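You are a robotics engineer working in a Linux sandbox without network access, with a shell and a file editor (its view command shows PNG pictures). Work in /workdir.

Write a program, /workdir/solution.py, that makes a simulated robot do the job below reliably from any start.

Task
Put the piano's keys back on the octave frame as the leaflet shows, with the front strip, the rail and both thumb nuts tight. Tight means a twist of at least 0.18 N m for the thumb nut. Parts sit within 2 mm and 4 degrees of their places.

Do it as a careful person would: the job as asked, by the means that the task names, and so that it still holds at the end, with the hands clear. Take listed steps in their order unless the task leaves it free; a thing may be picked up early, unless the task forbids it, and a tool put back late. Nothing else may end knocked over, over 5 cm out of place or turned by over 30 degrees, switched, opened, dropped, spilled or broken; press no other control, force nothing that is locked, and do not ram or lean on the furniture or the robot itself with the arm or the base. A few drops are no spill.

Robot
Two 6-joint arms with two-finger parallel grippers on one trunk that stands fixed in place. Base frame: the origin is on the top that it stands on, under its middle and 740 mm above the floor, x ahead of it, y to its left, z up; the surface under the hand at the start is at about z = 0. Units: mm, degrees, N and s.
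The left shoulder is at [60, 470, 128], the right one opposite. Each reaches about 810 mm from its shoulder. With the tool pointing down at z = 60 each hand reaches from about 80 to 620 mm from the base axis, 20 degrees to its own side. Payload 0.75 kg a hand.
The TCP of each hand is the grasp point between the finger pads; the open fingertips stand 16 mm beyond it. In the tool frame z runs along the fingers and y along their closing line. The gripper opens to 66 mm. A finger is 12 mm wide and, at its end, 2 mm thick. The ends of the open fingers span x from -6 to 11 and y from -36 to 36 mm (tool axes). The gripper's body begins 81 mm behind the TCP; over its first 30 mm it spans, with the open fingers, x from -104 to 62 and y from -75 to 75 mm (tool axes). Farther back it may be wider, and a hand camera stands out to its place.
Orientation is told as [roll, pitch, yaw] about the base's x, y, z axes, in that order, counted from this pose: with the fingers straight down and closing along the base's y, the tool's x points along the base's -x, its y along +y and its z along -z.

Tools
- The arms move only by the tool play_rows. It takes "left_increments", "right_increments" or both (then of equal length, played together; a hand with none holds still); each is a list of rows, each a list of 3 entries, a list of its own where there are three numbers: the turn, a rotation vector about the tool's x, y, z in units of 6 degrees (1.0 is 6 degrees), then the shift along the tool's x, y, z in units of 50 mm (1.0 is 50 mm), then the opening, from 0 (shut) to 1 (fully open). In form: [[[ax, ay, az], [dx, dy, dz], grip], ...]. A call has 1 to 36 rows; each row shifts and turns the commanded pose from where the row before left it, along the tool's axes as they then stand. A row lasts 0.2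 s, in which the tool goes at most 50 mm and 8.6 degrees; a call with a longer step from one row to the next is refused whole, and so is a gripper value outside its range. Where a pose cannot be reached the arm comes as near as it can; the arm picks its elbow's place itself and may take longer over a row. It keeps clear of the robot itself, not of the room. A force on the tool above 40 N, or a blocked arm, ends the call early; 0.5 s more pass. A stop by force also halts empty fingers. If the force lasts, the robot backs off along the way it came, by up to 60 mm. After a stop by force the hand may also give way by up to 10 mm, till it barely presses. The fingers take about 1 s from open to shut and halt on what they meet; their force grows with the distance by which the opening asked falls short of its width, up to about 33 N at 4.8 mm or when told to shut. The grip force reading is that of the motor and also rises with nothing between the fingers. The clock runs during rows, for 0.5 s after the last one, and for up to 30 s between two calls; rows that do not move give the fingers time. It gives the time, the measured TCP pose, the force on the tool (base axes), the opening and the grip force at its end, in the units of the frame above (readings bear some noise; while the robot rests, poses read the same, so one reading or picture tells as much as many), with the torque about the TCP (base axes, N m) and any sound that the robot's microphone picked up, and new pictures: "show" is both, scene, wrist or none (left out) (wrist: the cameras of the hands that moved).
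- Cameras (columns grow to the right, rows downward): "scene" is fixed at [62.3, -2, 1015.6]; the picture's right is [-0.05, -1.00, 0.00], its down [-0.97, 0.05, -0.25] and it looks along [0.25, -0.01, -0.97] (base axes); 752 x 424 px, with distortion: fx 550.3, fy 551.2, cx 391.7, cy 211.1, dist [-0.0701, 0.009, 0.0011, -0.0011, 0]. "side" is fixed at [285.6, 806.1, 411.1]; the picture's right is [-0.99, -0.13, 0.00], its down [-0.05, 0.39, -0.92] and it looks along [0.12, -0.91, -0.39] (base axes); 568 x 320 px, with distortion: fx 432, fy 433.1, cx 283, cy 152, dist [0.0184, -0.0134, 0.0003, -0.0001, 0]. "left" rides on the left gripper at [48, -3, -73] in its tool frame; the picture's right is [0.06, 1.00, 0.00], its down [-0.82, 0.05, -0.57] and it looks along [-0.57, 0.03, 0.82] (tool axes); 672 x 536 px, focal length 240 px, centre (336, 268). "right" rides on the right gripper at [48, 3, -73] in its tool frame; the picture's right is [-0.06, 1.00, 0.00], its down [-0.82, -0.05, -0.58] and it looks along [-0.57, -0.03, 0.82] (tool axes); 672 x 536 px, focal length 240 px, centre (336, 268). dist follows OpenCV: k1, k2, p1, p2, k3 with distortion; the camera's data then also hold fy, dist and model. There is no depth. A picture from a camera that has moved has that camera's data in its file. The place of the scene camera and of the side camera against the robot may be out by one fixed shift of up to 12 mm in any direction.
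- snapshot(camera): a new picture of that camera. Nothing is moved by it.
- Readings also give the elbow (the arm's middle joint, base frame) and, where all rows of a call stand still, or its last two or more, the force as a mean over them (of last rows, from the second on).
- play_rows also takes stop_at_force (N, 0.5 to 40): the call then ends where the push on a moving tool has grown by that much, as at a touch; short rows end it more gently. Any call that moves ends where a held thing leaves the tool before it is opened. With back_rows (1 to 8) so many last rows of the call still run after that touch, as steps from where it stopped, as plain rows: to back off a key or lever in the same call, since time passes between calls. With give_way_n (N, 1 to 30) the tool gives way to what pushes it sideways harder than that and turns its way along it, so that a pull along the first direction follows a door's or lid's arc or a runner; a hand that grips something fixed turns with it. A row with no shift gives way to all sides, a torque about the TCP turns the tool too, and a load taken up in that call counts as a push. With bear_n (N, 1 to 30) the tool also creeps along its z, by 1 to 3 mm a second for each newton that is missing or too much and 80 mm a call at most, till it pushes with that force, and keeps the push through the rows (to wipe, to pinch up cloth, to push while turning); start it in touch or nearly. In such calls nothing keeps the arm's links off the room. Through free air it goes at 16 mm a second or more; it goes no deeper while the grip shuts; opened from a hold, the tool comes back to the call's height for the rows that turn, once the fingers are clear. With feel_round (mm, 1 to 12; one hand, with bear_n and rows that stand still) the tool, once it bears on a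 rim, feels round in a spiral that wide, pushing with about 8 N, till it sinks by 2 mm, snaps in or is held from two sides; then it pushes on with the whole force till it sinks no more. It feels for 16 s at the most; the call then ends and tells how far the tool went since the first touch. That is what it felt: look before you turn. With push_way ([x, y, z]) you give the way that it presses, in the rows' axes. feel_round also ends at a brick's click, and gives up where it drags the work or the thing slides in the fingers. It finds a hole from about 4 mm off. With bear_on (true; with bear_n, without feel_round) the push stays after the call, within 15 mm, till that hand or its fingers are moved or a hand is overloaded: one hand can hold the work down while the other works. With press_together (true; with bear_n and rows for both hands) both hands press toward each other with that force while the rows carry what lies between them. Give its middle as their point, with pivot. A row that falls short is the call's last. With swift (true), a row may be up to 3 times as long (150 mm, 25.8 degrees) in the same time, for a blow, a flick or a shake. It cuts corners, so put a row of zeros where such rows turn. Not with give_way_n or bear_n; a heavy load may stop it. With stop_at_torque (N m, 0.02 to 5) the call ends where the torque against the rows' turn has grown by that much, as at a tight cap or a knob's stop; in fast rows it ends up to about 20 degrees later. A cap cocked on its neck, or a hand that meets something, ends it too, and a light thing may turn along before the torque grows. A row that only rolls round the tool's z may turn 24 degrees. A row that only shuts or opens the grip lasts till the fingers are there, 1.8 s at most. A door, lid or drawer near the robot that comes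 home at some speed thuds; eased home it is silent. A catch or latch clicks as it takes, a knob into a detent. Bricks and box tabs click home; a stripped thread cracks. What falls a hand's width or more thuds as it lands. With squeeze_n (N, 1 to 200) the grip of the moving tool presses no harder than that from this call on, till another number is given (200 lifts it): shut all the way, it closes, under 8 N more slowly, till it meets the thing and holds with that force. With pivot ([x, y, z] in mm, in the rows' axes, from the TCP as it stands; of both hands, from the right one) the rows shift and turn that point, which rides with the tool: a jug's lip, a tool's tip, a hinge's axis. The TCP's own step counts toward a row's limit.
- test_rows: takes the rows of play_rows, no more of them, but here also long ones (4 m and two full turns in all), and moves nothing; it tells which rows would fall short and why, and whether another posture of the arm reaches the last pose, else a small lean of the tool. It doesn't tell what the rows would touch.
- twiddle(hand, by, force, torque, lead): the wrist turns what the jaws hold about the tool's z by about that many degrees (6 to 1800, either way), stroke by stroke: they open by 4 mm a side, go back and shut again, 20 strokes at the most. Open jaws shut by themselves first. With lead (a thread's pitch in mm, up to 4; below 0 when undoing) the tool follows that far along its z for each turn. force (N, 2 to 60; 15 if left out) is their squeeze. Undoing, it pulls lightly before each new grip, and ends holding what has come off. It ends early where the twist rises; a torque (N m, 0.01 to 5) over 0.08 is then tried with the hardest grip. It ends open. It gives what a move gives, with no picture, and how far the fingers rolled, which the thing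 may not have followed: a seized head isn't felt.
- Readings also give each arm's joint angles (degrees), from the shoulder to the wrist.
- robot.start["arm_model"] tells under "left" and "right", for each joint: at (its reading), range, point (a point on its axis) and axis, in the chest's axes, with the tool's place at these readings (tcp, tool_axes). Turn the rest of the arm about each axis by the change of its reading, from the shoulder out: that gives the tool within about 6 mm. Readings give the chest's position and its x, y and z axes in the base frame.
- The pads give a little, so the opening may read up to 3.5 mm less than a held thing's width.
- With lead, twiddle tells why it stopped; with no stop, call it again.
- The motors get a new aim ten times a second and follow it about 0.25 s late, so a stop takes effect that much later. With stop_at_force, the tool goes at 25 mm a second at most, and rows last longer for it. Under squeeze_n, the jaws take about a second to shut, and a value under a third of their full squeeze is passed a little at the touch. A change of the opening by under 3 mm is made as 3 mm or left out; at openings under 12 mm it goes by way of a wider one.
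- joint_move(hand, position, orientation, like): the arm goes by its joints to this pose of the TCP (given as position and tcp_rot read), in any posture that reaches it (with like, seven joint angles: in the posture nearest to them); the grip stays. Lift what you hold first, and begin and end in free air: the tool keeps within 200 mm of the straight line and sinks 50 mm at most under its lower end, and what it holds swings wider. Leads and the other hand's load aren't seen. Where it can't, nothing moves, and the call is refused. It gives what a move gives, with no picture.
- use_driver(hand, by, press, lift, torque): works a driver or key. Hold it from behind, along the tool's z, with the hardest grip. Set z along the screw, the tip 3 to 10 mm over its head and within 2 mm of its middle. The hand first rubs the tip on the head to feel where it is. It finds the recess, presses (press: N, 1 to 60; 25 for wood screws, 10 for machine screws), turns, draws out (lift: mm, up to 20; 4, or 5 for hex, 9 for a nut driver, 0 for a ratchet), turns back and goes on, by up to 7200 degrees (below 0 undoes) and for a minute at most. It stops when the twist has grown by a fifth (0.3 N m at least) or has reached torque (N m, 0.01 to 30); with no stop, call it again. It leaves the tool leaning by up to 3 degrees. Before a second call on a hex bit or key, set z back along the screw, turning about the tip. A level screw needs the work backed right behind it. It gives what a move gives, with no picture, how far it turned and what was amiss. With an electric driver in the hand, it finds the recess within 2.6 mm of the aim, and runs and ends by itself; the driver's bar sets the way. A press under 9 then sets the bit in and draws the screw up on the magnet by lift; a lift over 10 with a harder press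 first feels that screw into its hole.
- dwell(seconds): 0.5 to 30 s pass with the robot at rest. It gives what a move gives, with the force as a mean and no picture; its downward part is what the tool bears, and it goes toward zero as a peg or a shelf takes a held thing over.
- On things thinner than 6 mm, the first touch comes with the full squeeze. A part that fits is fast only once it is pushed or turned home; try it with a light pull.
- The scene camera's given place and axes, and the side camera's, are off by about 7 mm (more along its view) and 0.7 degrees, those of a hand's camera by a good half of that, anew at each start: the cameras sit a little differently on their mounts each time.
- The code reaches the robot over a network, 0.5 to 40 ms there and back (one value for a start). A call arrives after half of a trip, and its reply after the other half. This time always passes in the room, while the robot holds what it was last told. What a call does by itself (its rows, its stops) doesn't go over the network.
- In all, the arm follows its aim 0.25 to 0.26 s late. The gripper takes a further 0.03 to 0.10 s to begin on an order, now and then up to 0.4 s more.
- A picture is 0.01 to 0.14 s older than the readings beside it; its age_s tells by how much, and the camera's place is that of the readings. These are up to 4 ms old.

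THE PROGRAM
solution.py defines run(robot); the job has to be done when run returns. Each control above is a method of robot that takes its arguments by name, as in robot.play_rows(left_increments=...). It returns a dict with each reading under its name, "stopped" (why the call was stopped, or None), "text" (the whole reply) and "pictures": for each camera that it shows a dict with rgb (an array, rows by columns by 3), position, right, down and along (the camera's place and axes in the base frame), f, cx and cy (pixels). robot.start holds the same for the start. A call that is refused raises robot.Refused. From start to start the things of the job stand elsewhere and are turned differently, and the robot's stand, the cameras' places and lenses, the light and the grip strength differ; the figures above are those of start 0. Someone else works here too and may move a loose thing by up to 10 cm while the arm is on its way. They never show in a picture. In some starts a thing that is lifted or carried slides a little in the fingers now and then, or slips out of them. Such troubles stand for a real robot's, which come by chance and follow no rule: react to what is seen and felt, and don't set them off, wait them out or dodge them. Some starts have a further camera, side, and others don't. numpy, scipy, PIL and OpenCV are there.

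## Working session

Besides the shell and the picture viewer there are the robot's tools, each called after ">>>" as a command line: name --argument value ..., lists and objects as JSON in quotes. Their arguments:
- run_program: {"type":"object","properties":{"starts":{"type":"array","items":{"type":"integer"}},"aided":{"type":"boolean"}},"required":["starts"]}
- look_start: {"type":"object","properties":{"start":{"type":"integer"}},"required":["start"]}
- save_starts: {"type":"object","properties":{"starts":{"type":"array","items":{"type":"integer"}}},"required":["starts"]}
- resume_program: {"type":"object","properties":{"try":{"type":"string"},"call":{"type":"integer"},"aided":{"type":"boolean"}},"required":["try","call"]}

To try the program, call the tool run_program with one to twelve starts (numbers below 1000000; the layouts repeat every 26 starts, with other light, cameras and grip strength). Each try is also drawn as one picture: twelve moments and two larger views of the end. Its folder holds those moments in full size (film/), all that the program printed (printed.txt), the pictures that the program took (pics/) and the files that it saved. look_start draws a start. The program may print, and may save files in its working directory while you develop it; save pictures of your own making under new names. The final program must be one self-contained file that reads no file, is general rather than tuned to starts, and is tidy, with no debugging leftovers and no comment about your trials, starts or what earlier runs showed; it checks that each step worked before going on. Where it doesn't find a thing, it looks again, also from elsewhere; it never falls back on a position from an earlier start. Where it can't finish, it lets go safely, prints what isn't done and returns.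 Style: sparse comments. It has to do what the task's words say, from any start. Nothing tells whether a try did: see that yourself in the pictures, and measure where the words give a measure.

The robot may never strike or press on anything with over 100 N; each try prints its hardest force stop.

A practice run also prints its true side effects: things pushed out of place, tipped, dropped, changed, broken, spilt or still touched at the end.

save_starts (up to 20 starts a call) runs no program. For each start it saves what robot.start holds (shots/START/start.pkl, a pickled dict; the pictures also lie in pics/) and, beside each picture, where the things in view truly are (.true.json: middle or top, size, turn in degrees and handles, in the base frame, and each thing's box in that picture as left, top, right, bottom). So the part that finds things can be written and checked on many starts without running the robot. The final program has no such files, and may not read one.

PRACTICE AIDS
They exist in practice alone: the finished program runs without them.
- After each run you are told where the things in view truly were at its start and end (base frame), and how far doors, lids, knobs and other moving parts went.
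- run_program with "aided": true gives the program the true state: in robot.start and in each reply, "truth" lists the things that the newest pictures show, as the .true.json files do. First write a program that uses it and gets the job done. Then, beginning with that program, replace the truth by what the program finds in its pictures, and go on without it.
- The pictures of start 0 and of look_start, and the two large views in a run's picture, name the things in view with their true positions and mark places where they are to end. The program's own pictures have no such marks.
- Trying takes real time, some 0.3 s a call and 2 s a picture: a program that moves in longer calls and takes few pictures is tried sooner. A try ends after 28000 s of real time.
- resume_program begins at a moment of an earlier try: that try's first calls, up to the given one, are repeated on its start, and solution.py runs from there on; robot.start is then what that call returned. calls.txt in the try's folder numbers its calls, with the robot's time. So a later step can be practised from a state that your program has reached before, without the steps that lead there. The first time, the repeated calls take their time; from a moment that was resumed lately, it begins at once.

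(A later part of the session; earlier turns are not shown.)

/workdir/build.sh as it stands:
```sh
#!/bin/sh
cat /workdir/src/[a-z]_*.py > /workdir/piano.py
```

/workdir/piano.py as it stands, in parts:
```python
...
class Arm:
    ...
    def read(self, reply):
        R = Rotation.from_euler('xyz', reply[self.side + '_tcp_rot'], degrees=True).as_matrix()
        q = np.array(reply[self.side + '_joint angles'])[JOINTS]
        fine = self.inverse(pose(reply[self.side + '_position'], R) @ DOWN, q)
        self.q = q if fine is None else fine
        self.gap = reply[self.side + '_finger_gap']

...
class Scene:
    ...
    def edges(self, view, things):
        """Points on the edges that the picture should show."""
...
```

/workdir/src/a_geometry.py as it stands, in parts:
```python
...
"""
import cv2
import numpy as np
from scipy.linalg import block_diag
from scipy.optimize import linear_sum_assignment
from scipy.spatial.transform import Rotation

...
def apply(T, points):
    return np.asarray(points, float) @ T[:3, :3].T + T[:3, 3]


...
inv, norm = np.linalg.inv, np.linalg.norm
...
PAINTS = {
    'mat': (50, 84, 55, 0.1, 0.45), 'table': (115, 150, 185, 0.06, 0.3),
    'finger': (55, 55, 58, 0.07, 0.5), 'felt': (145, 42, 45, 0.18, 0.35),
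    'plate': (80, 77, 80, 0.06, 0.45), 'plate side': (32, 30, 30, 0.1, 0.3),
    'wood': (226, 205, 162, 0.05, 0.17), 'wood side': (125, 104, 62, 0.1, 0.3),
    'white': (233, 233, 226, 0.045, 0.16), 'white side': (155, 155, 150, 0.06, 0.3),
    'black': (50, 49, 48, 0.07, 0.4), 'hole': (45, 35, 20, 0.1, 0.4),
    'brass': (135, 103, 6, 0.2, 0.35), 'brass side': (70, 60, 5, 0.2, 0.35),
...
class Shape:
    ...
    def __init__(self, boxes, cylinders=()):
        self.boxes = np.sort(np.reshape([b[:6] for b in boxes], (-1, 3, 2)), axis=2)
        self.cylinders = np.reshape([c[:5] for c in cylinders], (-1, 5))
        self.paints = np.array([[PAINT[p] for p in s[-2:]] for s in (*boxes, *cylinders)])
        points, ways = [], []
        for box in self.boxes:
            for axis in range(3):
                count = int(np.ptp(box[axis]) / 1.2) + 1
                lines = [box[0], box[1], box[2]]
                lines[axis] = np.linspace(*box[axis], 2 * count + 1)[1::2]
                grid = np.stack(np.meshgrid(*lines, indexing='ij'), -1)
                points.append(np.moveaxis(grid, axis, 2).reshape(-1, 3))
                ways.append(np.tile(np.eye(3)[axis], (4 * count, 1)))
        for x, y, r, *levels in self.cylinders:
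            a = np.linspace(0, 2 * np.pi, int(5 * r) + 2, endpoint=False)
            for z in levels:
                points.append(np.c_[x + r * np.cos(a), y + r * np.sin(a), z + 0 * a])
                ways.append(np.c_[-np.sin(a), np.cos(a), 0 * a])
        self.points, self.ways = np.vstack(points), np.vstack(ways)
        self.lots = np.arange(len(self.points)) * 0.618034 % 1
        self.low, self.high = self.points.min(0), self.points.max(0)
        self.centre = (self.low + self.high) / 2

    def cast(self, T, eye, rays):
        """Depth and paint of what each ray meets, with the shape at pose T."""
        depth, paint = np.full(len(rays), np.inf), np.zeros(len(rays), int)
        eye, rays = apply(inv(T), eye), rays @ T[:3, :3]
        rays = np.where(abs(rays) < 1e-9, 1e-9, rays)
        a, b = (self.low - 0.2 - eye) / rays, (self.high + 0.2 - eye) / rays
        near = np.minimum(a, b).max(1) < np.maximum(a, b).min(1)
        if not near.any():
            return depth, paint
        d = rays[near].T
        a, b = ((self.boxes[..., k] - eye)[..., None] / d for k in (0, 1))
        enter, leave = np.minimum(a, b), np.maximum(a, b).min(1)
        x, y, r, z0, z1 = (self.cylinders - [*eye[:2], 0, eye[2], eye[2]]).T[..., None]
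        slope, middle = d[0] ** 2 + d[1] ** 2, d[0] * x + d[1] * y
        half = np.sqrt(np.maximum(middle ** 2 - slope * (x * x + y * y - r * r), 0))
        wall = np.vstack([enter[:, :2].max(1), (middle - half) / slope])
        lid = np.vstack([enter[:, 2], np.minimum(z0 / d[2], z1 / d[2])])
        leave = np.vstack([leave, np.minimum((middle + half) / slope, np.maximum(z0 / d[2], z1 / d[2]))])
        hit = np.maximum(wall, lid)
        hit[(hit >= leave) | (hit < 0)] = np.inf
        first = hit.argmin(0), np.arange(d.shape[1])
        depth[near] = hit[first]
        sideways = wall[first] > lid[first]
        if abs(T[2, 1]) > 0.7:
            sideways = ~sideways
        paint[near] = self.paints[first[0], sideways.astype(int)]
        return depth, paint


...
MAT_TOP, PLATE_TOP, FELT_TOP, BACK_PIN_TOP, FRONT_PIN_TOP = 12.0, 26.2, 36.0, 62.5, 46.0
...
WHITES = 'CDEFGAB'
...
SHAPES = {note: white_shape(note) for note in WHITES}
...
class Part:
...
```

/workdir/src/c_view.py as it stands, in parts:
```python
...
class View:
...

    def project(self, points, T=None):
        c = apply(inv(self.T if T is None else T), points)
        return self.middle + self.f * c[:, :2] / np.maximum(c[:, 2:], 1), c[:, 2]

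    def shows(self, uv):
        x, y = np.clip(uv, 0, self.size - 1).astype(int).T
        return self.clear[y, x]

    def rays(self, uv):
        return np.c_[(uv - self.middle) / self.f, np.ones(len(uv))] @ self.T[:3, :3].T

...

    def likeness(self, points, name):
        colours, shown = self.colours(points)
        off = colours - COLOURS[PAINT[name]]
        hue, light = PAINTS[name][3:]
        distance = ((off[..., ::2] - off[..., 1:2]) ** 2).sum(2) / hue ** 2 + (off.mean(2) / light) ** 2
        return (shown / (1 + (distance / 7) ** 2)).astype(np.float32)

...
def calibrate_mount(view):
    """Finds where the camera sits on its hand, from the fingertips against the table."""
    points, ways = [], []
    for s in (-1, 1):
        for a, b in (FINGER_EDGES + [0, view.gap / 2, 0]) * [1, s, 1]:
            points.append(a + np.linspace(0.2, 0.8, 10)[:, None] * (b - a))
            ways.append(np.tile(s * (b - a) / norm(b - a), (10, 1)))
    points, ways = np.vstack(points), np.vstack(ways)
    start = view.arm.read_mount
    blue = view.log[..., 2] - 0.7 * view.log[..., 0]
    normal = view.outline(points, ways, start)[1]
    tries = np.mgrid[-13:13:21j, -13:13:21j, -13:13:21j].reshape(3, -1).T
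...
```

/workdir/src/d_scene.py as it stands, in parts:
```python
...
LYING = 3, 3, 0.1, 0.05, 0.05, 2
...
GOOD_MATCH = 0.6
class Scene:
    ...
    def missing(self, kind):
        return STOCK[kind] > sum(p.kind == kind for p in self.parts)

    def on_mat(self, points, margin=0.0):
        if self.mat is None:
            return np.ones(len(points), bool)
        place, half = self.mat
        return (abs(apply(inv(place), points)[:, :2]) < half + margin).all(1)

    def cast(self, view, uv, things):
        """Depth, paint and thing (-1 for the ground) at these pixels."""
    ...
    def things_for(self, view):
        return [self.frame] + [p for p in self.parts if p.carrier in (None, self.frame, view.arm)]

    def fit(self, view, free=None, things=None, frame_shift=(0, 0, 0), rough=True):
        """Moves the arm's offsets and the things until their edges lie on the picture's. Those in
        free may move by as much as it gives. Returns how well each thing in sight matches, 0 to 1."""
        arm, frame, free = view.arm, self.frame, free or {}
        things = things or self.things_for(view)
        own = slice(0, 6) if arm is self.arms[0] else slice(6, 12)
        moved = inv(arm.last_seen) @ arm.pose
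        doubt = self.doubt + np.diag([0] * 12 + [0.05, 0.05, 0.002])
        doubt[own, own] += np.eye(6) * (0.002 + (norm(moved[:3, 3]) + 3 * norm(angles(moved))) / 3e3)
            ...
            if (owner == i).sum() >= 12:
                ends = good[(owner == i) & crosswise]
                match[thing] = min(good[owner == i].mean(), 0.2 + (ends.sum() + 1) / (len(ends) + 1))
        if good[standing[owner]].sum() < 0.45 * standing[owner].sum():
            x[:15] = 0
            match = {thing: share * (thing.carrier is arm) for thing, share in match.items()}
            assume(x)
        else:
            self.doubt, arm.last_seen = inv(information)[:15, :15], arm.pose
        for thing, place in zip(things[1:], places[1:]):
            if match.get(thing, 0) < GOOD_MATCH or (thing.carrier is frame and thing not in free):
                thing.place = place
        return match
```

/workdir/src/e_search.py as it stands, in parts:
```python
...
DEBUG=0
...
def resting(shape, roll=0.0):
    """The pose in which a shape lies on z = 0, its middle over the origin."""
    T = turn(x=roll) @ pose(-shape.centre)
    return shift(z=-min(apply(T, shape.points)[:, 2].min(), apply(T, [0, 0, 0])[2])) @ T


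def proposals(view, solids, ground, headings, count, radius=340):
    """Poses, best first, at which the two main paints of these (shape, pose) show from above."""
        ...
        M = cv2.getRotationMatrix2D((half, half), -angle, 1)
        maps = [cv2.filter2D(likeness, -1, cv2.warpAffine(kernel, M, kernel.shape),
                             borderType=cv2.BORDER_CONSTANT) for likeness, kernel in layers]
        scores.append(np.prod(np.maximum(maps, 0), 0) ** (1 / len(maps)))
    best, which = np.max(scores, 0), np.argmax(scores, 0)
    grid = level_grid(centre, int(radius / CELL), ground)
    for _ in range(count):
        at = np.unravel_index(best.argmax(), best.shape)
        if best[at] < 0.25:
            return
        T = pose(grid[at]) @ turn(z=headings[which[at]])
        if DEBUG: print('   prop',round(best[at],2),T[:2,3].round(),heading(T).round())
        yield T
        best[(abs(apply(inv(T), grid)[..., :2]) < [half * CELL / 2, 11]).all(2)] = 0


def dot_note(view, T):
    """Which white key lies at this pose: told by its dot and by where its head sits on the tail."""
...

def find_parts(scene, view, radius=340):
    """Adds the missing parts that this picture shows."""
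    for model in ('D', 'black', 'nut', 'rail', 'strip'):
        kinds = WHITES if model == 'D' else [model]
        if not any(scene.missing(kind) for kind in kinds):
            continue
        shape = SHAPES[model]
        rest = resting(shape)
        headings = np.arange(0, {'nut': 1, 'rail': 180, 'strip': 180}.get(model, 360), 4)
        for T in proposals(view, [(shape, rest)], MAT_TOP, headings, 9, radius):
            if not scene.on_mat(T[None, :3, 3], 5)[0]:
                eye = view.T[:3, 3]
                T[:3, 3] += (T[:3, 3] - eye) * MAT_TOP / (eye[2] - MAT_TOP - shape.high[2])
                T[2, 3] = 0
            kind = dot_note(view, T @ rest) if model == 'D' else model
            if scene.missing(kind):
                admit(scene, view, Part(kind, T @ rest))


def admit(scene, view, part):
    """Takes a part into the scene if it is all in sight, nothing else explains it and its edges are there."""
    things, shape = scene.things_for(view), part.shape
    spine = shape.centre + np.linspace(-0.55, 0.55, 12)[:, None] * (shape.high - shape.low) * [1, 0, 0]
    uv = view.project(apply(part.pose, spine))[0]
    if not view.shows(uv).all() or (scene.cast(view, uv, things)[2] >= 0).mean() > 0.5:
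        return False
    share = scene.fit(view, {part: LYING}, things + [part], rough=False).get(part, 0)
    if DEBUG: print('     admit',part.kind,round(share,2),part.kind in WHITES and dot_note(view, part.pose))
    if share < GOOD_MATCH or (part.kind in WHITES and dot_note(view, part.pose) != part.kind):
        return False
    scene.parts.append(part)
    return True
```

```bash
cd /workdir; python - <<'E'
s=open('src/d_scene.py').read()
s=s.replace("frame_shift=(0, 0, 0), rough=True):","frame_shift=(0, 0, 0), rough=True, learn=True):")
s=s.replace('''        else:
            self.doubt, arm.last_seen''','''        elif learn:
            self.doubt, arm.last_seen''')
open('src/d_scene.py','w').write(s)
s=open('src/c_view.py').read()
s=s.replace('''    def likeness(self, points, name):
        colours, shown = self.colours(points)
        off = colours''','''    def likeness(self, points, name):
        colours, shown = self.colours(points)
        off = colours''')
s=s.replace('''    def project(self, points, T=None):''','''    def without(self, things):
        """This view with the things blanked out."""
        mask = self.clear.astype(np.uint8)
        for thing in things:
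            uv, depth = self.project(apply(thing.pose, thing.shape.points))
            if (depth > 10).any():
                cv2.fillConvexPoly(mask, cv2.convexHull(uv[depth > 10].astype(np.int32)), 0)
        other = copy.copy(self)
        other.clear = mask > 0
        return other

    def project(self, points, T=None):''')
open('src/c_view.py','w').write(s)
s=open('src/a_geometry.py').read()
s=s.replace("import cv2\n","import copy\n\nimport cv2\n").replace("from scipy.optimize import linear_sum_assignment\n","")
open('src/a_geometry.py','w').write(s)

s=open('src/e_search.py').read()
s=s.replace("        yield T\n","        yield T.copy()\n")
i=s.index("def find_parts")
s=s[:i]+'''def find_parts(scene, view, radius=340):
    """Adds the missing parts that this picture shows."""
    for model in ('D', 'black', 'nut', 'rail', 'strip'):
        kinds = WHITES if model == 'D' else [model]
        shape = SHAPES[model]
        rest = resting(shape)
        headings = np.arange(0, {'nut': 1, 'rail': 180, 'strip': 180}.get(model, 360), 4)
        if not any(map(scene.missing, kinds)):
            continue
        for T in proposals(view.without(scene.things_for(view)), [(shape, rest)], MAT_TOP, headings, 9, radius):
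            if not scene.on_mat(T[None, :3, 3], 5)[0]:
                eye = view.T[:3, 3]
                T[:3, 3] += (T[:3, 3] - eye) * MAT_TOP / (eye[2] - MAT_TOP - shape.high[2])
                T[2, 3] = 0
            part = confirmed(scene, view, Part(model, T @ rest))
            if part and scene.missing(part.kind):
                scene.parts.append(part)
            if not any(map(scene.missing, kinds)):
                break


def confirmed(scene, view, part):
    """The fitted part, if it is all in sight and its edges and colours are there."""
    things, shape = scene.things_for(view), part.shape
    along = np.linspace(-0.53, 0.53, 24)[:, None] * (shape.high - shape.low) * [1, 0, 0]
    spine = shape.centre * [1, 1, 1.8] + along
    if not view.without(things).shows(view.project(apply(part.pose, spine))[0]).mean() > 0.7:
        return None
    for _ in range(2 if part.kind in WHITES else 1):
        if part.kind in WHITES:
            part = Part(dot_note(view, part.pose), part.pose)
        share = scene.fit(view, {part: LYING}, things + [part], rough=False, learn=False).get(part, 0)
    uv = view.project(apply(part.pose, spine))[0]
    depth, paint, owner = scene.cast(view, uv, things + [part])
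    points, own = (view.T[:3, 3] + view.rays(uv) * depth[:, None])[None], owner == len(things)
    colours = [view.likeness(points[:, own & (paint == p)], list(PAINTS)[p]).mean()
               for p in set(paint[own]) if (paint[own] == p).sum() > 4]
    if DEBUG: print('     admit',part.kind,round(share,2),np.round(colours,2),view.shows(uv).all())
    if share > GOOD_MATCH and view.shows(uv).all() and colours and min(colours) > 0.35:
        return part


'''
open('src/e_search.py','w').write(s)
E
./build.sh; python dev/t4.py; D=1 python dev/t4.py 13 5 11| grep -B1 admit | grep -v '^--' | paste - - | cut -c1-200 | head -90
```

```text
1 3 l 1.0 B E A nu nu 4.3 | 1 3 r 1.0 D F bl bl bl 6.4 | 1 4 l 0.8 st 2.5 | 1 4 r 0.9 bl bl ra 2.2 | 1 2 l 0.6 C G 1.4 | 1 2 r 0.9  0.2 | 
   missing [] frame off [-2.69  1.89  0.  ] 2.1 errs [ 4  3  2  4 48  2  1  1  1  1  4  1  2  2  4  5] mat [38.63 -1.65] [165.01 388.36]
11 3 l 1.0 bl bl bl 4.4 | 11 3 r 1.0 F D bl 6.2 | 11 4 l 0.7 ra st 2.3 | 11 4 r 0.9 bl 3.1 | 11 2 l 0.8 G B nu nu 2.5 | 11 2 r 0.9  3.1 | 
   missing ['C', 'E', 'A'] frame off [-3.36 15.04  0.  ] 0.8 errs [461 570 415   1   1   1   1   3   1   2   3   2  65] mat [40.02 -2.76] [170.43 393.92]
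12 3 l 1.0 A E B nu 6.9 | 12 3 r 1.0 F D bl 6.2 | 12 4 l 0.7 ra st 2.4 | 12 4 r 0.8 bl bl 3.0 | 12 2 l 0.7 C 3.1 | 12 2 r 0.9 bl bl 1.6 | 
   missing ['G', 'nut'] frame off [ 1.24 10.67  0.  ] -0.3 errs [1 1 0 3 1 1 0 0 1 0 1 2 0 1] mat [39.38 -0.22] [163.97 388.06]
13 3 l 1.0 A E bl bl nu 6.4 | 13 3 r 1.0 bl bl bl 5.2 | 13 4 l 0.8 ra st 1.3 | 13 4 r 0.9  1.2 | 13 2 l 0.8 B 2.2 | 13 2 r 0.9 F 1.3 | 
   missing ['C', 'D', 'G', 'nut'] frame off [-0.15  3.66  0.  ] 0.0 errs [  1   1 107  19   1   1   1   1   1   2   1   2] mat [39.2  -2.48] [164.78 387.59]
17 3 l 1.0 E B A G 5.3 | 17 3 r 1.0 D F bl bl bl 6.4 | 17 4 l 0.7 st 2.5 | 17 4 r 0.9 bl bl ra 2.9 | 17 2 l 0.8 C nu nu 1.5 | 17 2 r 0.8  0.2 | 
   missing [] frame off [-2.68  6.67  0.  ] 0.5 errs [ 1  3  2  5  1  1  1  0  1  5  3  2  2  4  4 66] mat [37.56  0.2 ] [162.51 387.13]
2 3 l 1.0 E A C bl nu nu st 5.5 | 2 3 r 1.0 F D bl 5.9 | 2 4 l 0.8  3.0 | 2 4 r 0.9 bl bl 3.7 | 2 2 l 0.6 G 2.8 | 2 2 r 0.7 bl 4.1 | 
   missing ['B', 'rail'] frame off [-1.11  1.1   0.  ] 1.7 errs [  2   2   0 513   8  64  71   0   1   0   1   2   0   0] mat [38.34  1.48] [165.22 389.52]
5 3 l 1.0 A E B D nu nu 7.3 | 5 3 r 1.0 F bl bl bl 6.3 | 5 4 l 0.7 st 5.5 | 5 4 r 0.9 bl bl ra 3.0 | 5 2 l 0.5 C 1.8 | 5 2 r 0.8  0.7 | 
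   missing ['G'] frame off [-10.37   2.05   0.  ] -0.9 errs [ 2  1  1  2 64  3  1  1  1  1  4  2  3  1  3] mat [38.63 -5.27] [163.93 385.6 ]
9 3 l 1.0 E A B nu nu 6.5 | 9 3 r 1.0 D F bl bl bl 7.0 | 9 4 l 0.7 st 4.0 | 9 4 r 0.8 bl bl ra 1.8 | 9 2 l 0.6 G C 1.6 | 9 2 r 0.8  0.2 | 
   missing [] frame off [-0.11 -2.94  0.  ] 0.4 errs [ 2  1  3 64  4  2  1  1  2  3  4  3  3  2  4  3] mat [40.7   0.98] [166.04 390.25]
   prop 0.82 [307. 246.] 4.0	     admit B 0.98 [0.92 0.97] False
   prop 0.82 [310. 196.] 4.0	     admit E 1.0 [0.92 0.95] False
   prop 0.81 [317. 151.] 4.0	     admit A 1.0 [0.92 0.88] False
   prop 0.79 [300. 351.] 4.0	     admit G 1.0 [0.92 0.86] False
   prop 0.77 [302. 303.] 4.0	     admit C 0.99 [0.92 0.97] False
   prop 0.7 [ 342. -172.] 4.0	     admit A 0.37 [0.84 0.83] False
   prop 0.45 [460. 161.] -176.0	     admit G 0.26 [0.31 0.8 ] True
   prop 0.31 [465. 143.] 172.0	     admit G 0.25 [0.29 0.54] True
   prop 0.31 [312. 226.] -16.0	     admit B 0.29 [0.15 0.61] False
   prop 0.5 [344. 250.] 4.0	     admit black 0.53 [0.36 0.99] True
   prop 0.5 [346. 200.] 4.0	     admit black 0.7 [0.36 0.98] True
   prop 0.49 [341. 307.] 4.0	     admit black 0.67 [0.35 0.95] True
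   prop 0.48 [349. 155.] 0.0	     admit black 0.64 [0.35 0.96] True
   prop 0.41 [341. 352.] 8.0	     admit black 0.52 [0.36] True
   prop 0.38 [ 359. -163.] -4.0	     admit black 0.34 [0.34] True
   prop 0.35 [ 316. -158.] 180.0	     admit black 0.26 [0.32] False
   prop 0.3 [301. 247.] 4.0	     admit black 0.4 [0.35 0.33] False
   prop 0.46 [659.  70.] 92.0	     admit rail 0.0 [0.73] False
   prop 0.43 [569.  15.] 156.0	     admit rail 0.05 [0.64] True
   prop 0.37 [536. 100.] 96.0	     admit rail 0.32 [0.62] False
   prop 0.37 [629. -12.] 152.0	     admit rail 0.31 [0.84] True
   prop 0.32 [551.  35.] 144.0	     admit rail 0.15 [0.7] True
   prop 0.32 [656. 135.] 92.0	     admit rail 0.0 [0.53] True
   prop 0.32 [626.  98.] 68.0	     admit rail 0.08 [0.77] True
   prop 0.31 [656.   5.] 88.0	     admit rail 0.0 [0.55] False
   prop 0.31 [599.  88.] 136.0	     admit rail 0.12 [0.77] True
   prop 0.56 [470. 180.] 92.0	     admit strip 0.45 [0.67] False
   prop 0.38 [ 397. -190.] 0.0	     admit strip 0.3 [0.4] False
   prop 0.35 [330. 340.] 4.0	     admit strip 0.28 [0.52] False
   prop 0.31 [460. 147.] 84.0	     admit strip 0.25 [0.46] False
   prop 0.3 [472. 120.] 92.0	     admit strip 0.5 [0.41] False
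   prop 0.28 [ 350. -158.] 176.0	     admit strip 0.28 [0.42] False
   prop 0.84 [ 295. -224.] 0.0	     admit F 1.0 [0.96 0.98] True
   prop 0.83 [ 298. -177.] -4.0	     admit D 0.79 [0.96 0.99] True
   prop 0.34 [ 463. -244.] 168.0	     admit D 0.07 [0.3  0.32] True
   prop 0.34 [ 630. -109.] 88.0	     admit G 0.01 [0.86 0.4 ] True
   prop 0.33 [ 453. -197.] 168.0	     admit E 0.07 [0.26 0.06] True
   prop 0.33 [630. -42.] 88.0	     admit C 0.01 [0.75 0.45] True
   prop 0.33 [ 465. -219.] -176.0	     admit F 0.05 [0.37 0.29] True
   prop 0.33 [ 630. -202.] -88.0	     admit G 0.04 [0.91 0.3 ] True
   prop 0.76 [ 301. -349.] 0.0	     admit black 0.96 [0.92] True
   prop 0.74 [ 301. -307.] 0.0	     admit black 0.97 [0.92 0.75] False
   prop 0.7 [ 301. -264.] 0.0	     admit black 0.95 [0.92 0.84] False
   prop 0.38 [ 426. -154.] -96.0	     admit black 0.28 [0.47 0.77] True
   prop 0.34 [ 453. -147.] -80.0	     admit black 0.28 [0.61 0.57] True
   prop 0.3 [636.   8.] -92.0	     admit black 0.05 [0.51] False
   prop 0.3 [576.  48.] 24.0	     admit black 0.18 [0.68 0.39] True
   prop 0.54 [452. -54.] 88.0	     admit rail 0.4 [0.62] False
   prop 0.44 [ 449. -119.] 88.0	     admit rail 0.26 [0.52] True
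   prop 0.42 [629. -34.] 88.0	     admit rail 0.09 [0.68] False
   prop 0.41 [517. -81.] 92.0	     admit rail 0.27 [0.7] False
   prop 0.4 [ 627. -166.] 88.0	     admit rail 0.17 [0.65] True
   prop 0.4 [629. -99.] 88.0	     admit rail 0.14 [0.68] True
   prop 0.37 [ 462. -106.] 96.0	     admit rail 0.27 [0.58] False
   prop 0.35 [ 517. -146.] 92.0	     admit rail 0.26 [0.66] True
   prop 0.31 [ 261. -253.] 176.0	     admit strip 0.19 [0.45] False
   prop 0.29 [ 266. -296.] 0.0	     admit strip 0.24 [0.5] False
   prop 0.27 [ 449. -166.] 92.0	     admit strip 0.24 [0.49] False
11 3 r 1.0 F D bl 6.9 |    prop 0.45 [500. 603.] 0.0	     admit C 0.05 [0.76 0.5 ] False
   prop 0.26 [557. 603.] 180.0	     admit F 0.32 [0.59 0.28] False
   prop 0.25 [517.  31.] 96.0	     admit G 0.21 [0.97 0.11] True
   prop 0.72 [451.  31.] 92.0	     admit rail 0.3 [0.87] True
   prop 0.57 [516.  31.] 96.0	     admit rail 0.27 [0.77] True
   prop 0.56 [454. -34.] 92.0	     admit rail 0.24 [0.88] False
   prop 0.48 [486. 599.] 0.0	     admit rail 0.15 [0.54] False
   prop 0.48 [451.  96.] 92.0	     admit rail 0.33 [0.56] True
   prop 0.44 [524. -34.] 96.0	     admit rail 0.3 [0.77] True
   prop 0.42 [516.  96.] 92.0	     admit rail 0.27 [0.56] False
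   prop 0.38 [441.  -4.] 84.0	     admit rail 0.95 [0.97] True
   prop 0.8 [451. 256.] 88.0	     admit strip 0.65 [0.96] True
11 4 l 0.7 ra st 2.6 |    prop 0.37 [ 686. -316.] -88.0	     admit D 0.03 [0.52 0.12] True
   prop 0.36 [ 686. -248.] -88.0	     admit D 0.02 [0.69 0.05] True
   prop 0.35 [ 511. -186.] 180.0	     admit D 0.15 [0.73 0.44] True
   prop 0.33 [ 686. -188.] -88.0	     admit E 0.02 [0.67 0.15] True
   prop 0.33 [ 601. -178.] 12.0	     admit C 0.24 [0.5  0.94] True
   prop 0.31 [ 686. -373.] 88.0	     admit C 0.0 [0.16 0.02] False
   prop 0.29 [ 604. -201.] 28.0	     admit A 0.04 [0.5  0.93] True
   prop 0.28 [ 509. -236.] 176.0	     admit F 0.06 [0.65 0.49] True
   prop 0.28 [ 619. -131.] -176.0	     admit F 0.14 [0.75 0.58] True
   prop 0.75 [ 422. -252.] 92.0	     admit black 0.91 [0.88 0.98] True
11 4 r 0.9 bl 3.3 |    prop 0.88 [300. 352.] 0.0	     admit G 0.88 [0.98 0.93] True
   prop 0.84 [300. 249.] 0.0	     admit B 0.71 [1.   0.99] True
   prop 0.35 [300. 227.] 16.0	     admit D 0.25 [0.29] True
   prop 0.31 [297. 274.] -20.0	     admit B 0.29 [0.22] True
   prop 0.29 [547. 134.] -88.0	     admit E 0.08 [0.56 0.42] False
   prop 0.82 [180. 288.] 0.0	     admit nut 0.84 [0.87] True
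   prop 0.78 [177. 226.] 0.0	     admit nut 0.93 [0.89] True
11 2 l 0.8 G B nu nu 2.9 |    prop 0.37 [ 492. -145.] -112.0	     admit G 0.09 [0.65 0.57] True
   prop 0.35 [ 482. -140.] -104.0	     admit E 0.08 [0.42 0.79] False
   prop 0.32 [ 437. -255.] -172.0	     admit C 0.17 [0.22 0.71] True
```

```bash
cd /workdir; python - <<'E'
s=open('src/a_geometry.py').read()
old=s[s.index("        points, ways = [], []\n        for box"):s.index("        self.low, self.high =")]
new='''        solids = [self.box_edges(box) for box in self.boxes] + [self.rims(*c) for c in self.cylinders]
        self.solids = [edges[:, :3] for edges in solids]
        self.points, self.ways, lengths = np.split(np.vstack(solids), [3, 6], axis=1)
        # Points with low lots are used first, so short edges get more than their share.
        self.lots = np.arange(len(lengths)) * 0.618034 % 1 * np.where(lengths[:, 0] < 30, 0.45, 1)
'''
s=s.replace(old,new)
s=s.replace('''    def cast(self, T, eye''','''    @staticmethod
    def box_edges(box):
        """Rows of point, direction and length of its edge."""
        rows = []
        for axis, length in enumerate(np.ptp(box, axis=1)):
            lines = list(box)
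            lines[axis] = np.linspace(*box[axis], 2 * int(length / 1.2) + 3)[1::2]
            points = np.moveaxis(np.stack(np.meshgrid(*lines, indexing='ij'), -1), axis, 2).reshape(-1, 3)
            rows.append(np.c_[points, np.tile([*np.eye(3)[axis], length], (len(points), 1))])
        return np.vstack(rows)

    @staticmethod
    def rims(x, y, r, *levels):
        a = np.tile(np.linspace(0, 2 * np.pi, int(5 * r) + 2, endpoint=False), 2)
        return np.c_[x + r * np.cos(a), y + r * np.sin(a), np.repeat(levels, len(a) // 2),
                     -np.sin(a), np.cos(a), 0 * a, 6.3 * r + 0 * a]

    def cast(self, T, eye''')
s=s.replace("'black': (50, 49, 48, 0.07, 0.4)","'black': (50, 49, 48, 0.07, 0.3)")
open('src/a_geometry.py','w').write(s)
s=open('src/c_view.py').read()
s=s.replace('''            uv, depth = self.project(apply(thing.pose, thing.shape.points))
            if (depth > 10).any():
                cv2.fillConvexPoly(mask, cv2.convexHull(uv[depth > 10].astype(np.int32)), 0)
''','''            camera = inv(thing.pose) @ self.T
            for uv, depth in (self.project(points, camera) for points in thing.shape.solids):
                if (depth > 10).any():
                    cv2.fillConvexPoly(mask, cv2.convexHull(uv[depth > 10].astype(np.int32)), 0)
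''')
open('src/c_view.py','w').write(s)
s=open('src/e_search.py').read()
s=s.replace("if best[at] < 0.25:","if best[at] < 0.38:")
s=s.replace('''            if not scene.on_mat(T[None, :3, 3], 5)[0]:
''','''            if not scene.on_mat(T[None, :3, 3] + [80, 0, 0], 110)[0]:
                continue
            if not scene.on_mat(T[None, :3, 3], 5)[0]:
''')
s=s.replace("    if share > GOOD_MATCH and view.shows(uv).all() and colours and min(colours) > 0.35:","    if share > GOOD_MATCH and view.shows(uv[[0, -1]]).any() and colours and min(colours) > 0.45:")
s=s.replace("if it is all in sight and its edges","if most of it is in sight and its edges")
open('src/e_search.py','w').write(s)
E
./build.sh; python dev/t4.py
```

```text
1 3 l 1.0 B E nu nu 3.2 | 1 3 r 1.0 D A F bl bl bl 4.3 | 1 4 l 0.7 st 1.8 | 1 4 r 0.9 bl bl ra 1.9 | 1 2 l 0.7 C G 1.8 | 1 2 r 0.9  0.3 | 
   missing [] frame off [-1.94  1.42  0.  ] 1.8 errs [ 3  2 49  3  2  2  1  2  2  2  3  1  1  2  3  4] mat [37.86 -1.51] [165.19 388.92]
11 3 l 1.0 A B E G C 3.8 | 11 3 r 1.0 D F bl bl bl 4.5 | 11 4 l 0.7 ra st 1.8 | 11 4 r 0.8 bl bl 1.1 | 11 2 l 0.8 nu nu 0.8 | 11 2 r 0.8  0.3 | 
   missing [] frame off [-4.47 10.64  0.  ] 0.3 errs [17  3  2  3  3  0  0  1  1  0  1  4  0  0  2 66] mat [44.51 -1.83] [172.11 392.99]
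12 3 l 1.0 A E B D C G nu 5.6 | 12 3 r 1.0 F bl bl bl bl 3.3 | 12 4 l 0.7 ra st 1.7 | 12 4 r 0.8 bl 0.9 | 12 2 l 0.7  0.5 | 12 2 r 0.8  0.3 | 
   missing ['nut'] frame off [0.38 9.64 0.  ] -0.1 errs [ 1  1  1 12  2  3  2  0  1  1  1  1  1  1  0] mat [40.53 -1.03] [165.75 389.01]
13 3 l 1.0 A E D C F G B nu 5.2 | 13 3 r 1.0 bl bl bl bl 2.5 | 13 4 l 0.8 ra st 1.3 | 13 4 r 0.9 bl 0.8 | 13 2 l 0.8  0.7 | 13 2 r 0.8  0.3 | 
   missing ['nut'] frame off [ 3.9 -1.   0. ] -0.2 errs [1 0 1 1 1 1 1 2 1 1 1 1 1 1 1] mat [38.54 -1.2 ] [164.85 387.23]
17 3 l 1.0 E A B G C D 4.0 | 17 3 r 1.0 F bl bl bl 3.4 | 17 4 l 0.7 st 1.6 | 17 4 r 0.9 bl bl ra 1.3 | 17 2 l 0.8 nu nu 0.8 | 17 2 r 0.8  0.3 | 
   missing [] frame off [-1.23  4.62  0.  ] 0.1 errs [ 1  2  2  3  3  1  2  1  1  1  3  1  2  1  2 66] mat [36.09 -1.99] [162.91 385.53]
2 3 l 1.0 E A C G nu nu 4.3 | 2 3 r 1.0 F D bl bl bl 4.0 | 2 4 l 0.8 st 2.1 | 2 4 r 0.9 bl bl ra 1.9 | 2 2 l 0.7 B 1.4 | 2 2 r 0.7  0.3 | 
   missing [] frame off [-0.63  0.53  0.  ] 1.4 errs [ 1  2  1  1  6 66  0  1  1  0  1  1  1  2  1  1] mat [39.34  1.72] [165.66 390.17]
5 3 l 1.0 A E B D G C nu nu 5.2 | 5 3 r 1.0 F bl bl bl bl 3.8 | 5 4 l 0.8 st 1.8 | 5 4 r 0.9 bl ra 1.8 | 5 2 l 0.6  0.3 | 5 2 r 0.8  0.3 | 
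   missing [] frame off [-6.64  0.5   0.  ] -1.1 errs [ 1  1  0  1  1  1 65  1  1  1  1  0  1  2  2  0] mat [38.02 -2.42] [163.37 387.84]
9 3 l 1.0 E A D B G C nu nu 4.4 | 9 3 r 1.0 F bl bl 3.5 | 9 4 l 0.7 st 1.6 | 9 4 r 0.8 bl bl ra 1.5 | 9 2 l 0.6  0.8 | 9 2 r 0.8 bl 1.0 | 
   missing [] frame off [1.56 2.15 0.  ] -0.0 errs [ 3  1  2  3  4  3 64  3  4  1  3  3  3  3  2  2] mat [40.25 -1.28] [165.86 388.46]
```

```bash
cd /workdir && ls && cat build.sh && wc -l src/* && cat src/a_geometry.py
```

```text
__pycache__
build.sh
dev
ex.py
kin.py
piano.py
pics
runs
shots
solution.py
src
start0
tmp
#!/bin/sh
cat /workdir/src/[a-z]_*.py > /workdir/piano.py
  210 src/a_geometry.py
  147 src/b_arm.py
  174 src/c_view.py
  133 src/d_scene.py
  138 src/e_search.py
  802 total
"""Puts a piano octave back together with two arms and their hand cameras.

A model of the frame and the parts is fitted to the edges in each picture. That
gives the parts' poses and the arms' true joint angles, and steers each part onto
its pins. Units: mm and degrees.
"""
import copy

import cv2
import numpy as np
from scipy.linalg import block_diag
from scipy.spatial.transform import Rotation


class Trouble(Exception):
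    """A step did not work out."""


# ---------------------------------------------------------------- poses

def pose(p=(0, 0, 0), rotation=np.eye(3)):
    T = np.eye(4)
    T[:3, :3], T[:3, 3] = rotation, p
    return T


def shift(x=0.0, y=0.0, z=0.0):
    return pose((x, y, z))


def rotvec(v):
    return Rotation.from_rotvec(v, degrees=True).as_matrix()


def turn(x=0.0, y=0.0, z=0.0):
    return pose(rotation=rotvec((x, y, z)))


def angles(rotation):
    return Rotation.from_matrix(rotation[:3, :3]).as_rotvec(degrees=True)


def heading(T):
    return np.degrees(np.arctan2(T[1, 0], T[0, 0]))


def apply(T, points):
    return np.asarray(points, float) @ T[:3, :3].T + T[:3, 3]


def nudged(T, twist, centre):
    """T shifted, and turned about centre, along the base axes."""
    return pose(centre + twist[:3], rotvec(twist[3:])) @ pose(-centre) @ T


inv, norm = np.linalg.inv, np.linalg.norm
DOWN = turn(y=180)


# ---------------------------------------------------------------- the things

# Colour, and how much its hue and its lightness vary.
PAINTS = {
    'mat': (50, 84, 55, 0.1, 0.45), 'table': (115, 150, 185, 0.06, 0.3),
    'finger': (55, 55, 58, 0.07, 0.5), 'felt': (145, 42, 45, 0.18, 0.35),
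    'plate': (80, 77, 80, 0.06, 0.45), 'plate side': (32, 30, 30, 0.1, 0.3),
    'wood': (226, 205, 162, 0.05, 0.17), 'wood side': (125, 104, 62, 0.1, 0.3),
    'white': (233, 233, 226, 0.045, 0.16), 'white side': (155, 155, 150, 0.06, 0.3),
    'black': (50, 49, 48, 0.07, 0.3), 'hole': (45, 35, 20, 0.1, 0.4),
    'brass': (135, 103, 6, 0.2, 0.35), 'brass side': (70, 60, 5, 0.2, 0.35),
    'brown': (150, 100, 72, 0.11, 0.4), 'brown side': (85, 47, 17, 0.1, 0.3),
    'steel': (180, 182, 178, 0.05, 0.3),
    'C': (200, 70, 70, 0.1, 0.2), 'D': (230, 145, 95, 0.1, 0.2), 'E': (222, 195, 75, 0.1, 0.2),
    'F': (90, 162, 95, 0.1, 0.2), 'G': (75, 112, 190, 0.1, 0.2), 'A': (125, 85, 172, 0.1, 0.2),
    'B': (215, 155, 185, 0.1, 0.2)}
PAINT = {name: i for i, name in enumerate(PAINTS)}
COLOURS = np.log(np.array(list(PAINTS.values()))[:, :3] + 25.0)
PLATE, WOOD, WHITE = ('plate', 'plate side'), ('wood', 'wood side'), ('white', 'white side')


class Shape:
    """Boxes (x0, x1, y0, y1, z0, z1) and upright cylinders (x, y, r, z0, z1),
    each followed by the paints of its top and its sides."""

    def __init__(self, boxes, cylinders=()):
        self.boxes = np.sort(np.reshape([b[:6] for b in boxes], (-1, 3, 2)), axis=2)
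        self.cylinders = np.reshape([c[:5] for c in cylinders], (-1, 5))
        self.paints = np.array([[PAINT[p] for p in s[-2:]] for s in (*boxes, *cylinders)])
        solids = [self.box_edges(box) for box in self.boxes] + [self.rims(*c) for c in self.cylinders]
        self.solids = [edges[:, :3] for edges in solids]
        self.points, self.ways, lengths = np.split(np.vstack(solids), [3, 6], axis=1)
        # Points with low lots are used first, so short edges get more than their share.
        self.lots = np.arange(len(lengths)) * 0.618034 % 1 * np.where(lengths[:, 0] < 30, 0.45, 1)
        self.low, self.high = self.points.min(0), self.points.max(0)
        self.centre = (self.low + self.high) / 2

    @staticmethod
    def box_edges(box):
        """Rows of point, direction and length of its edge."""
        rows = []
        for axis, length in enumerate(np.ptp(box, axis=1)):
            lines = list(box)
            lines[axis] = np.linspace(*box[axis], 2 * int(length / 1.2) + 3)[1::2]
            points = np.moveaxis(np.stack(np.meshgrid(*lines, indexing='ij'), -1), axis, 2).reshape(-1, 3)
            rows.append(np.c_[points, np.tile([*np.eye(3)[axis], length], (len(points), 1))])
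        return np.vstack(rows)

    @staticmethod
    def rims(x, y, r, *levels):
        a = np.tile(np.linspace(0, 2 * np.pi, int(5 * r) + 2, endpoint=False), 2)
        return np.c_[x + r * np.cos(a), y + r * np.sin(a), np.repeat(levels, len(a) // 2),
                     -np.sin(a), np.cos(a), 0 * a, 6.3 * r + 0 * a]

    def cast(self, T, eye, rays):
        """Depth and paint of what each ray meets, with the shape at pose T."""
        depth, paint = np.full(len(rays), np.inf), np.zeros(len(rays), int)
        eye, rays = apply(inv(T), eye), rays @ T[:3, :3]
        rays = np.where(abs(rays) < 1e-9, 1e-9, rays)
        a, b = (self.low - 0.2 - eye) / rays, (self.high + 0.2 - eye) / rays
        near = np.minimum(a, b).max(1) < np.maximum(a, b).min(1)
        if not near.any():
            return depth, paint
        d = rays[near].T
        a, b = ((self.boxes[..., k] - eye)[..., None] / d for k in (0, 1))
        enter, leave = np.minimum(a, b), np.maximum(a, b).min(1)
        x, y, r, z0, z1 = (self.cylinders - [*eye[:2], 0, eye[2], eye[2]]).T[..., None]
        slope, middle = d[0] ** 2 + d[1] ** 2, d[0] * x + d[1] * y
        half = np.sqrt(np.maximum(middle ** 2 - slope * (x * x + y * y - r * r), 0))
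        wall = np.vstack([enter[:, :2].max(1), (middle - half) / slope])
        lid = np.vstack([enter[:, 2], np.minimum(z0 / d[2], z1 / d[2])])
        leave = np.vstack([leave, np.minimum((middle + half) / slope, np.maximum(z0 / d[2], z1 / d[2]))])
        hit = np.maximum(wall, lid)
        hit[(hit >= leave) | (hit < 0)] = np.inf
        first = hit.argmin(0), np.arange(d.shape[1])
        depth[near] = hit[first]
        sideways = wall[first] > lid[first]
        if abs(T[2, 1]) > 0.7:
            sideways = ~sideways
        paint[near] = self.paints[first[0], sideways.astype(int)]
        return depth, paint


# Frame coordinates: x to the back, y to the left, z from the table.
MAT_TOP, PLATE_TOP, FELT_TOP, BACK_PIN_TOP, FRONT_PIN_TOP = 12.0, 26.2, 36.0, 62.5, 46.0
BLOCK_TOP, POST_TOP, STUD_TOP = 47.7, 57.0, 83.0
BACK_PINS_X, STUD_X, STUD_Y, SLOT_X = 93.5, 66.5, 104.0, -103.0
NOTES = 'C', 'C#', 'D', 'D#', 'E', 'F', 'F#', 'G', 'G#', 'A', 'A#', 'B'
PIN_Y = dict(zip(NOTES, [75.2 - 14.1 * i for i in range(5)] + [5.04 - 13.43 * i for i in range(7)]))
WHITES = 'CDEFGAB'
HEAD_Y = {note: (3 - i) * 23.5 - PIN_Y[note] for i, note in enumerate(WHITES)}
DOT_X = -168.4


def frame_shape():
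    boxes = [(-113.3, 114, -117.5, 117.5, MAT_TOP, PLATE_TOP, *PLATE)]
    cylinders = []
    for x in (-71.4, -16.4, BACK_PINS_X):
        boxes += [(x - 11, x + 11, -86, 86, PLATE_TOP, 33.8, *WOOD),
                  (x - 8.75, x + 8.75, -84.8, 84.8, 33.8, FELT_TOP, 'felt', 'felt')]
    for s in (-1, 1):
        boxes += [(x0, x1, s * y0, s * y1, PLATE_TOP, BLOCK_TOP, *PLATE) for x0, x1, y0, y1 in
                  ((-113.2, -88.3, 107, 116.6), (-113.2, -110, 96.4, 107), (-96, -88.3, 96.4, 107))]
        cylinders += [(STUD_X, s * STUD_Y, 8.7, PLATE_TOP, POST_TOP, *PLATE),
                      (STUD_X, s * STUD_Y, 3, POST_TOP, STUD_TOP, 'steel', 'steel')]
    return Shape(boxes, cylinders)


def white_shape(note):
    """Like every key, with its origin under the hole for the back pin."""
    y, w = HEAD_Y[note], 6.6 if note in 'CDE' else 6.3
    return Shape([(-185, -134.7, y - 11.3, y + 11.3, 0, 18.2, *WOOD),
                  (-134.7, 15, -w, w, 0, 18.2, *WOOD),
                  (-186, -185, y - 11.3, y + 11.3, 0, 18.2, *WHITE),
                  (-186, -134.7, y - 11.3, y + 11.3, 18.2, 19.8, *WHITE),
                  (-134.7, -44.9, -w, w, 18.2, 19.8, *WHITE)],
                 [(0, 0, 2.4, 18, 18.22, 'hole', 'hole'), (DOT_X, y, 8.2, 19.6, 19.82, note, note)])


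SHAPES = {note: white_shape(note) for note in WHITES}
SHAPES.update(
    frame=frame_shape(),
    black=Shape([(-133.3, 15, -6.2, 6.2, 0, 18.2, *WOOD),
                 (-131.9, -47.2, -5.3, 5.3, 18.2, 31.6, 'black', 'black')],
                [(0, 0, 2.4, 18, 18.22, 'hole', 'hole')]),
    strip=Shape([(-106, 106, -5.8, 5.8, 0, 26, 'brown', 'brown side')]),
    rail=Shape([(-116, 116, -14, 14, 2, 14, *PLATE)],
               [(x, 0, 3.4, 13.8, 14.02, 'hole', 'hole') for x in (-STUD_Y, STUD_Y)]),
    nut=Shape([], [(0, 0, 14, 0, 17.8, 'brass', 'brass side'), (0, 0, 3, 17.6, 17.82, 'hole', 'hole')]))


class Part:
    def __init__(self, kind, place):
        self.kind, self.shape = kind, SHAPES[kind]
        self.place = place      # its pose in the base, or in its carrier
        self.carrier = None     # an arm or the frame

    @property
    def pose(self):
        return self.place if self.carrier is None else self.carrier.pose @ self.place

    @property
    def centre(self):
        return apply(self.pose, self.shape.centre)

    def attach(self, carrier):
        T = self.pose
        self.carrier = carrier
        self.place = T if carrier is None else inv(carrier.pose) @ T
```

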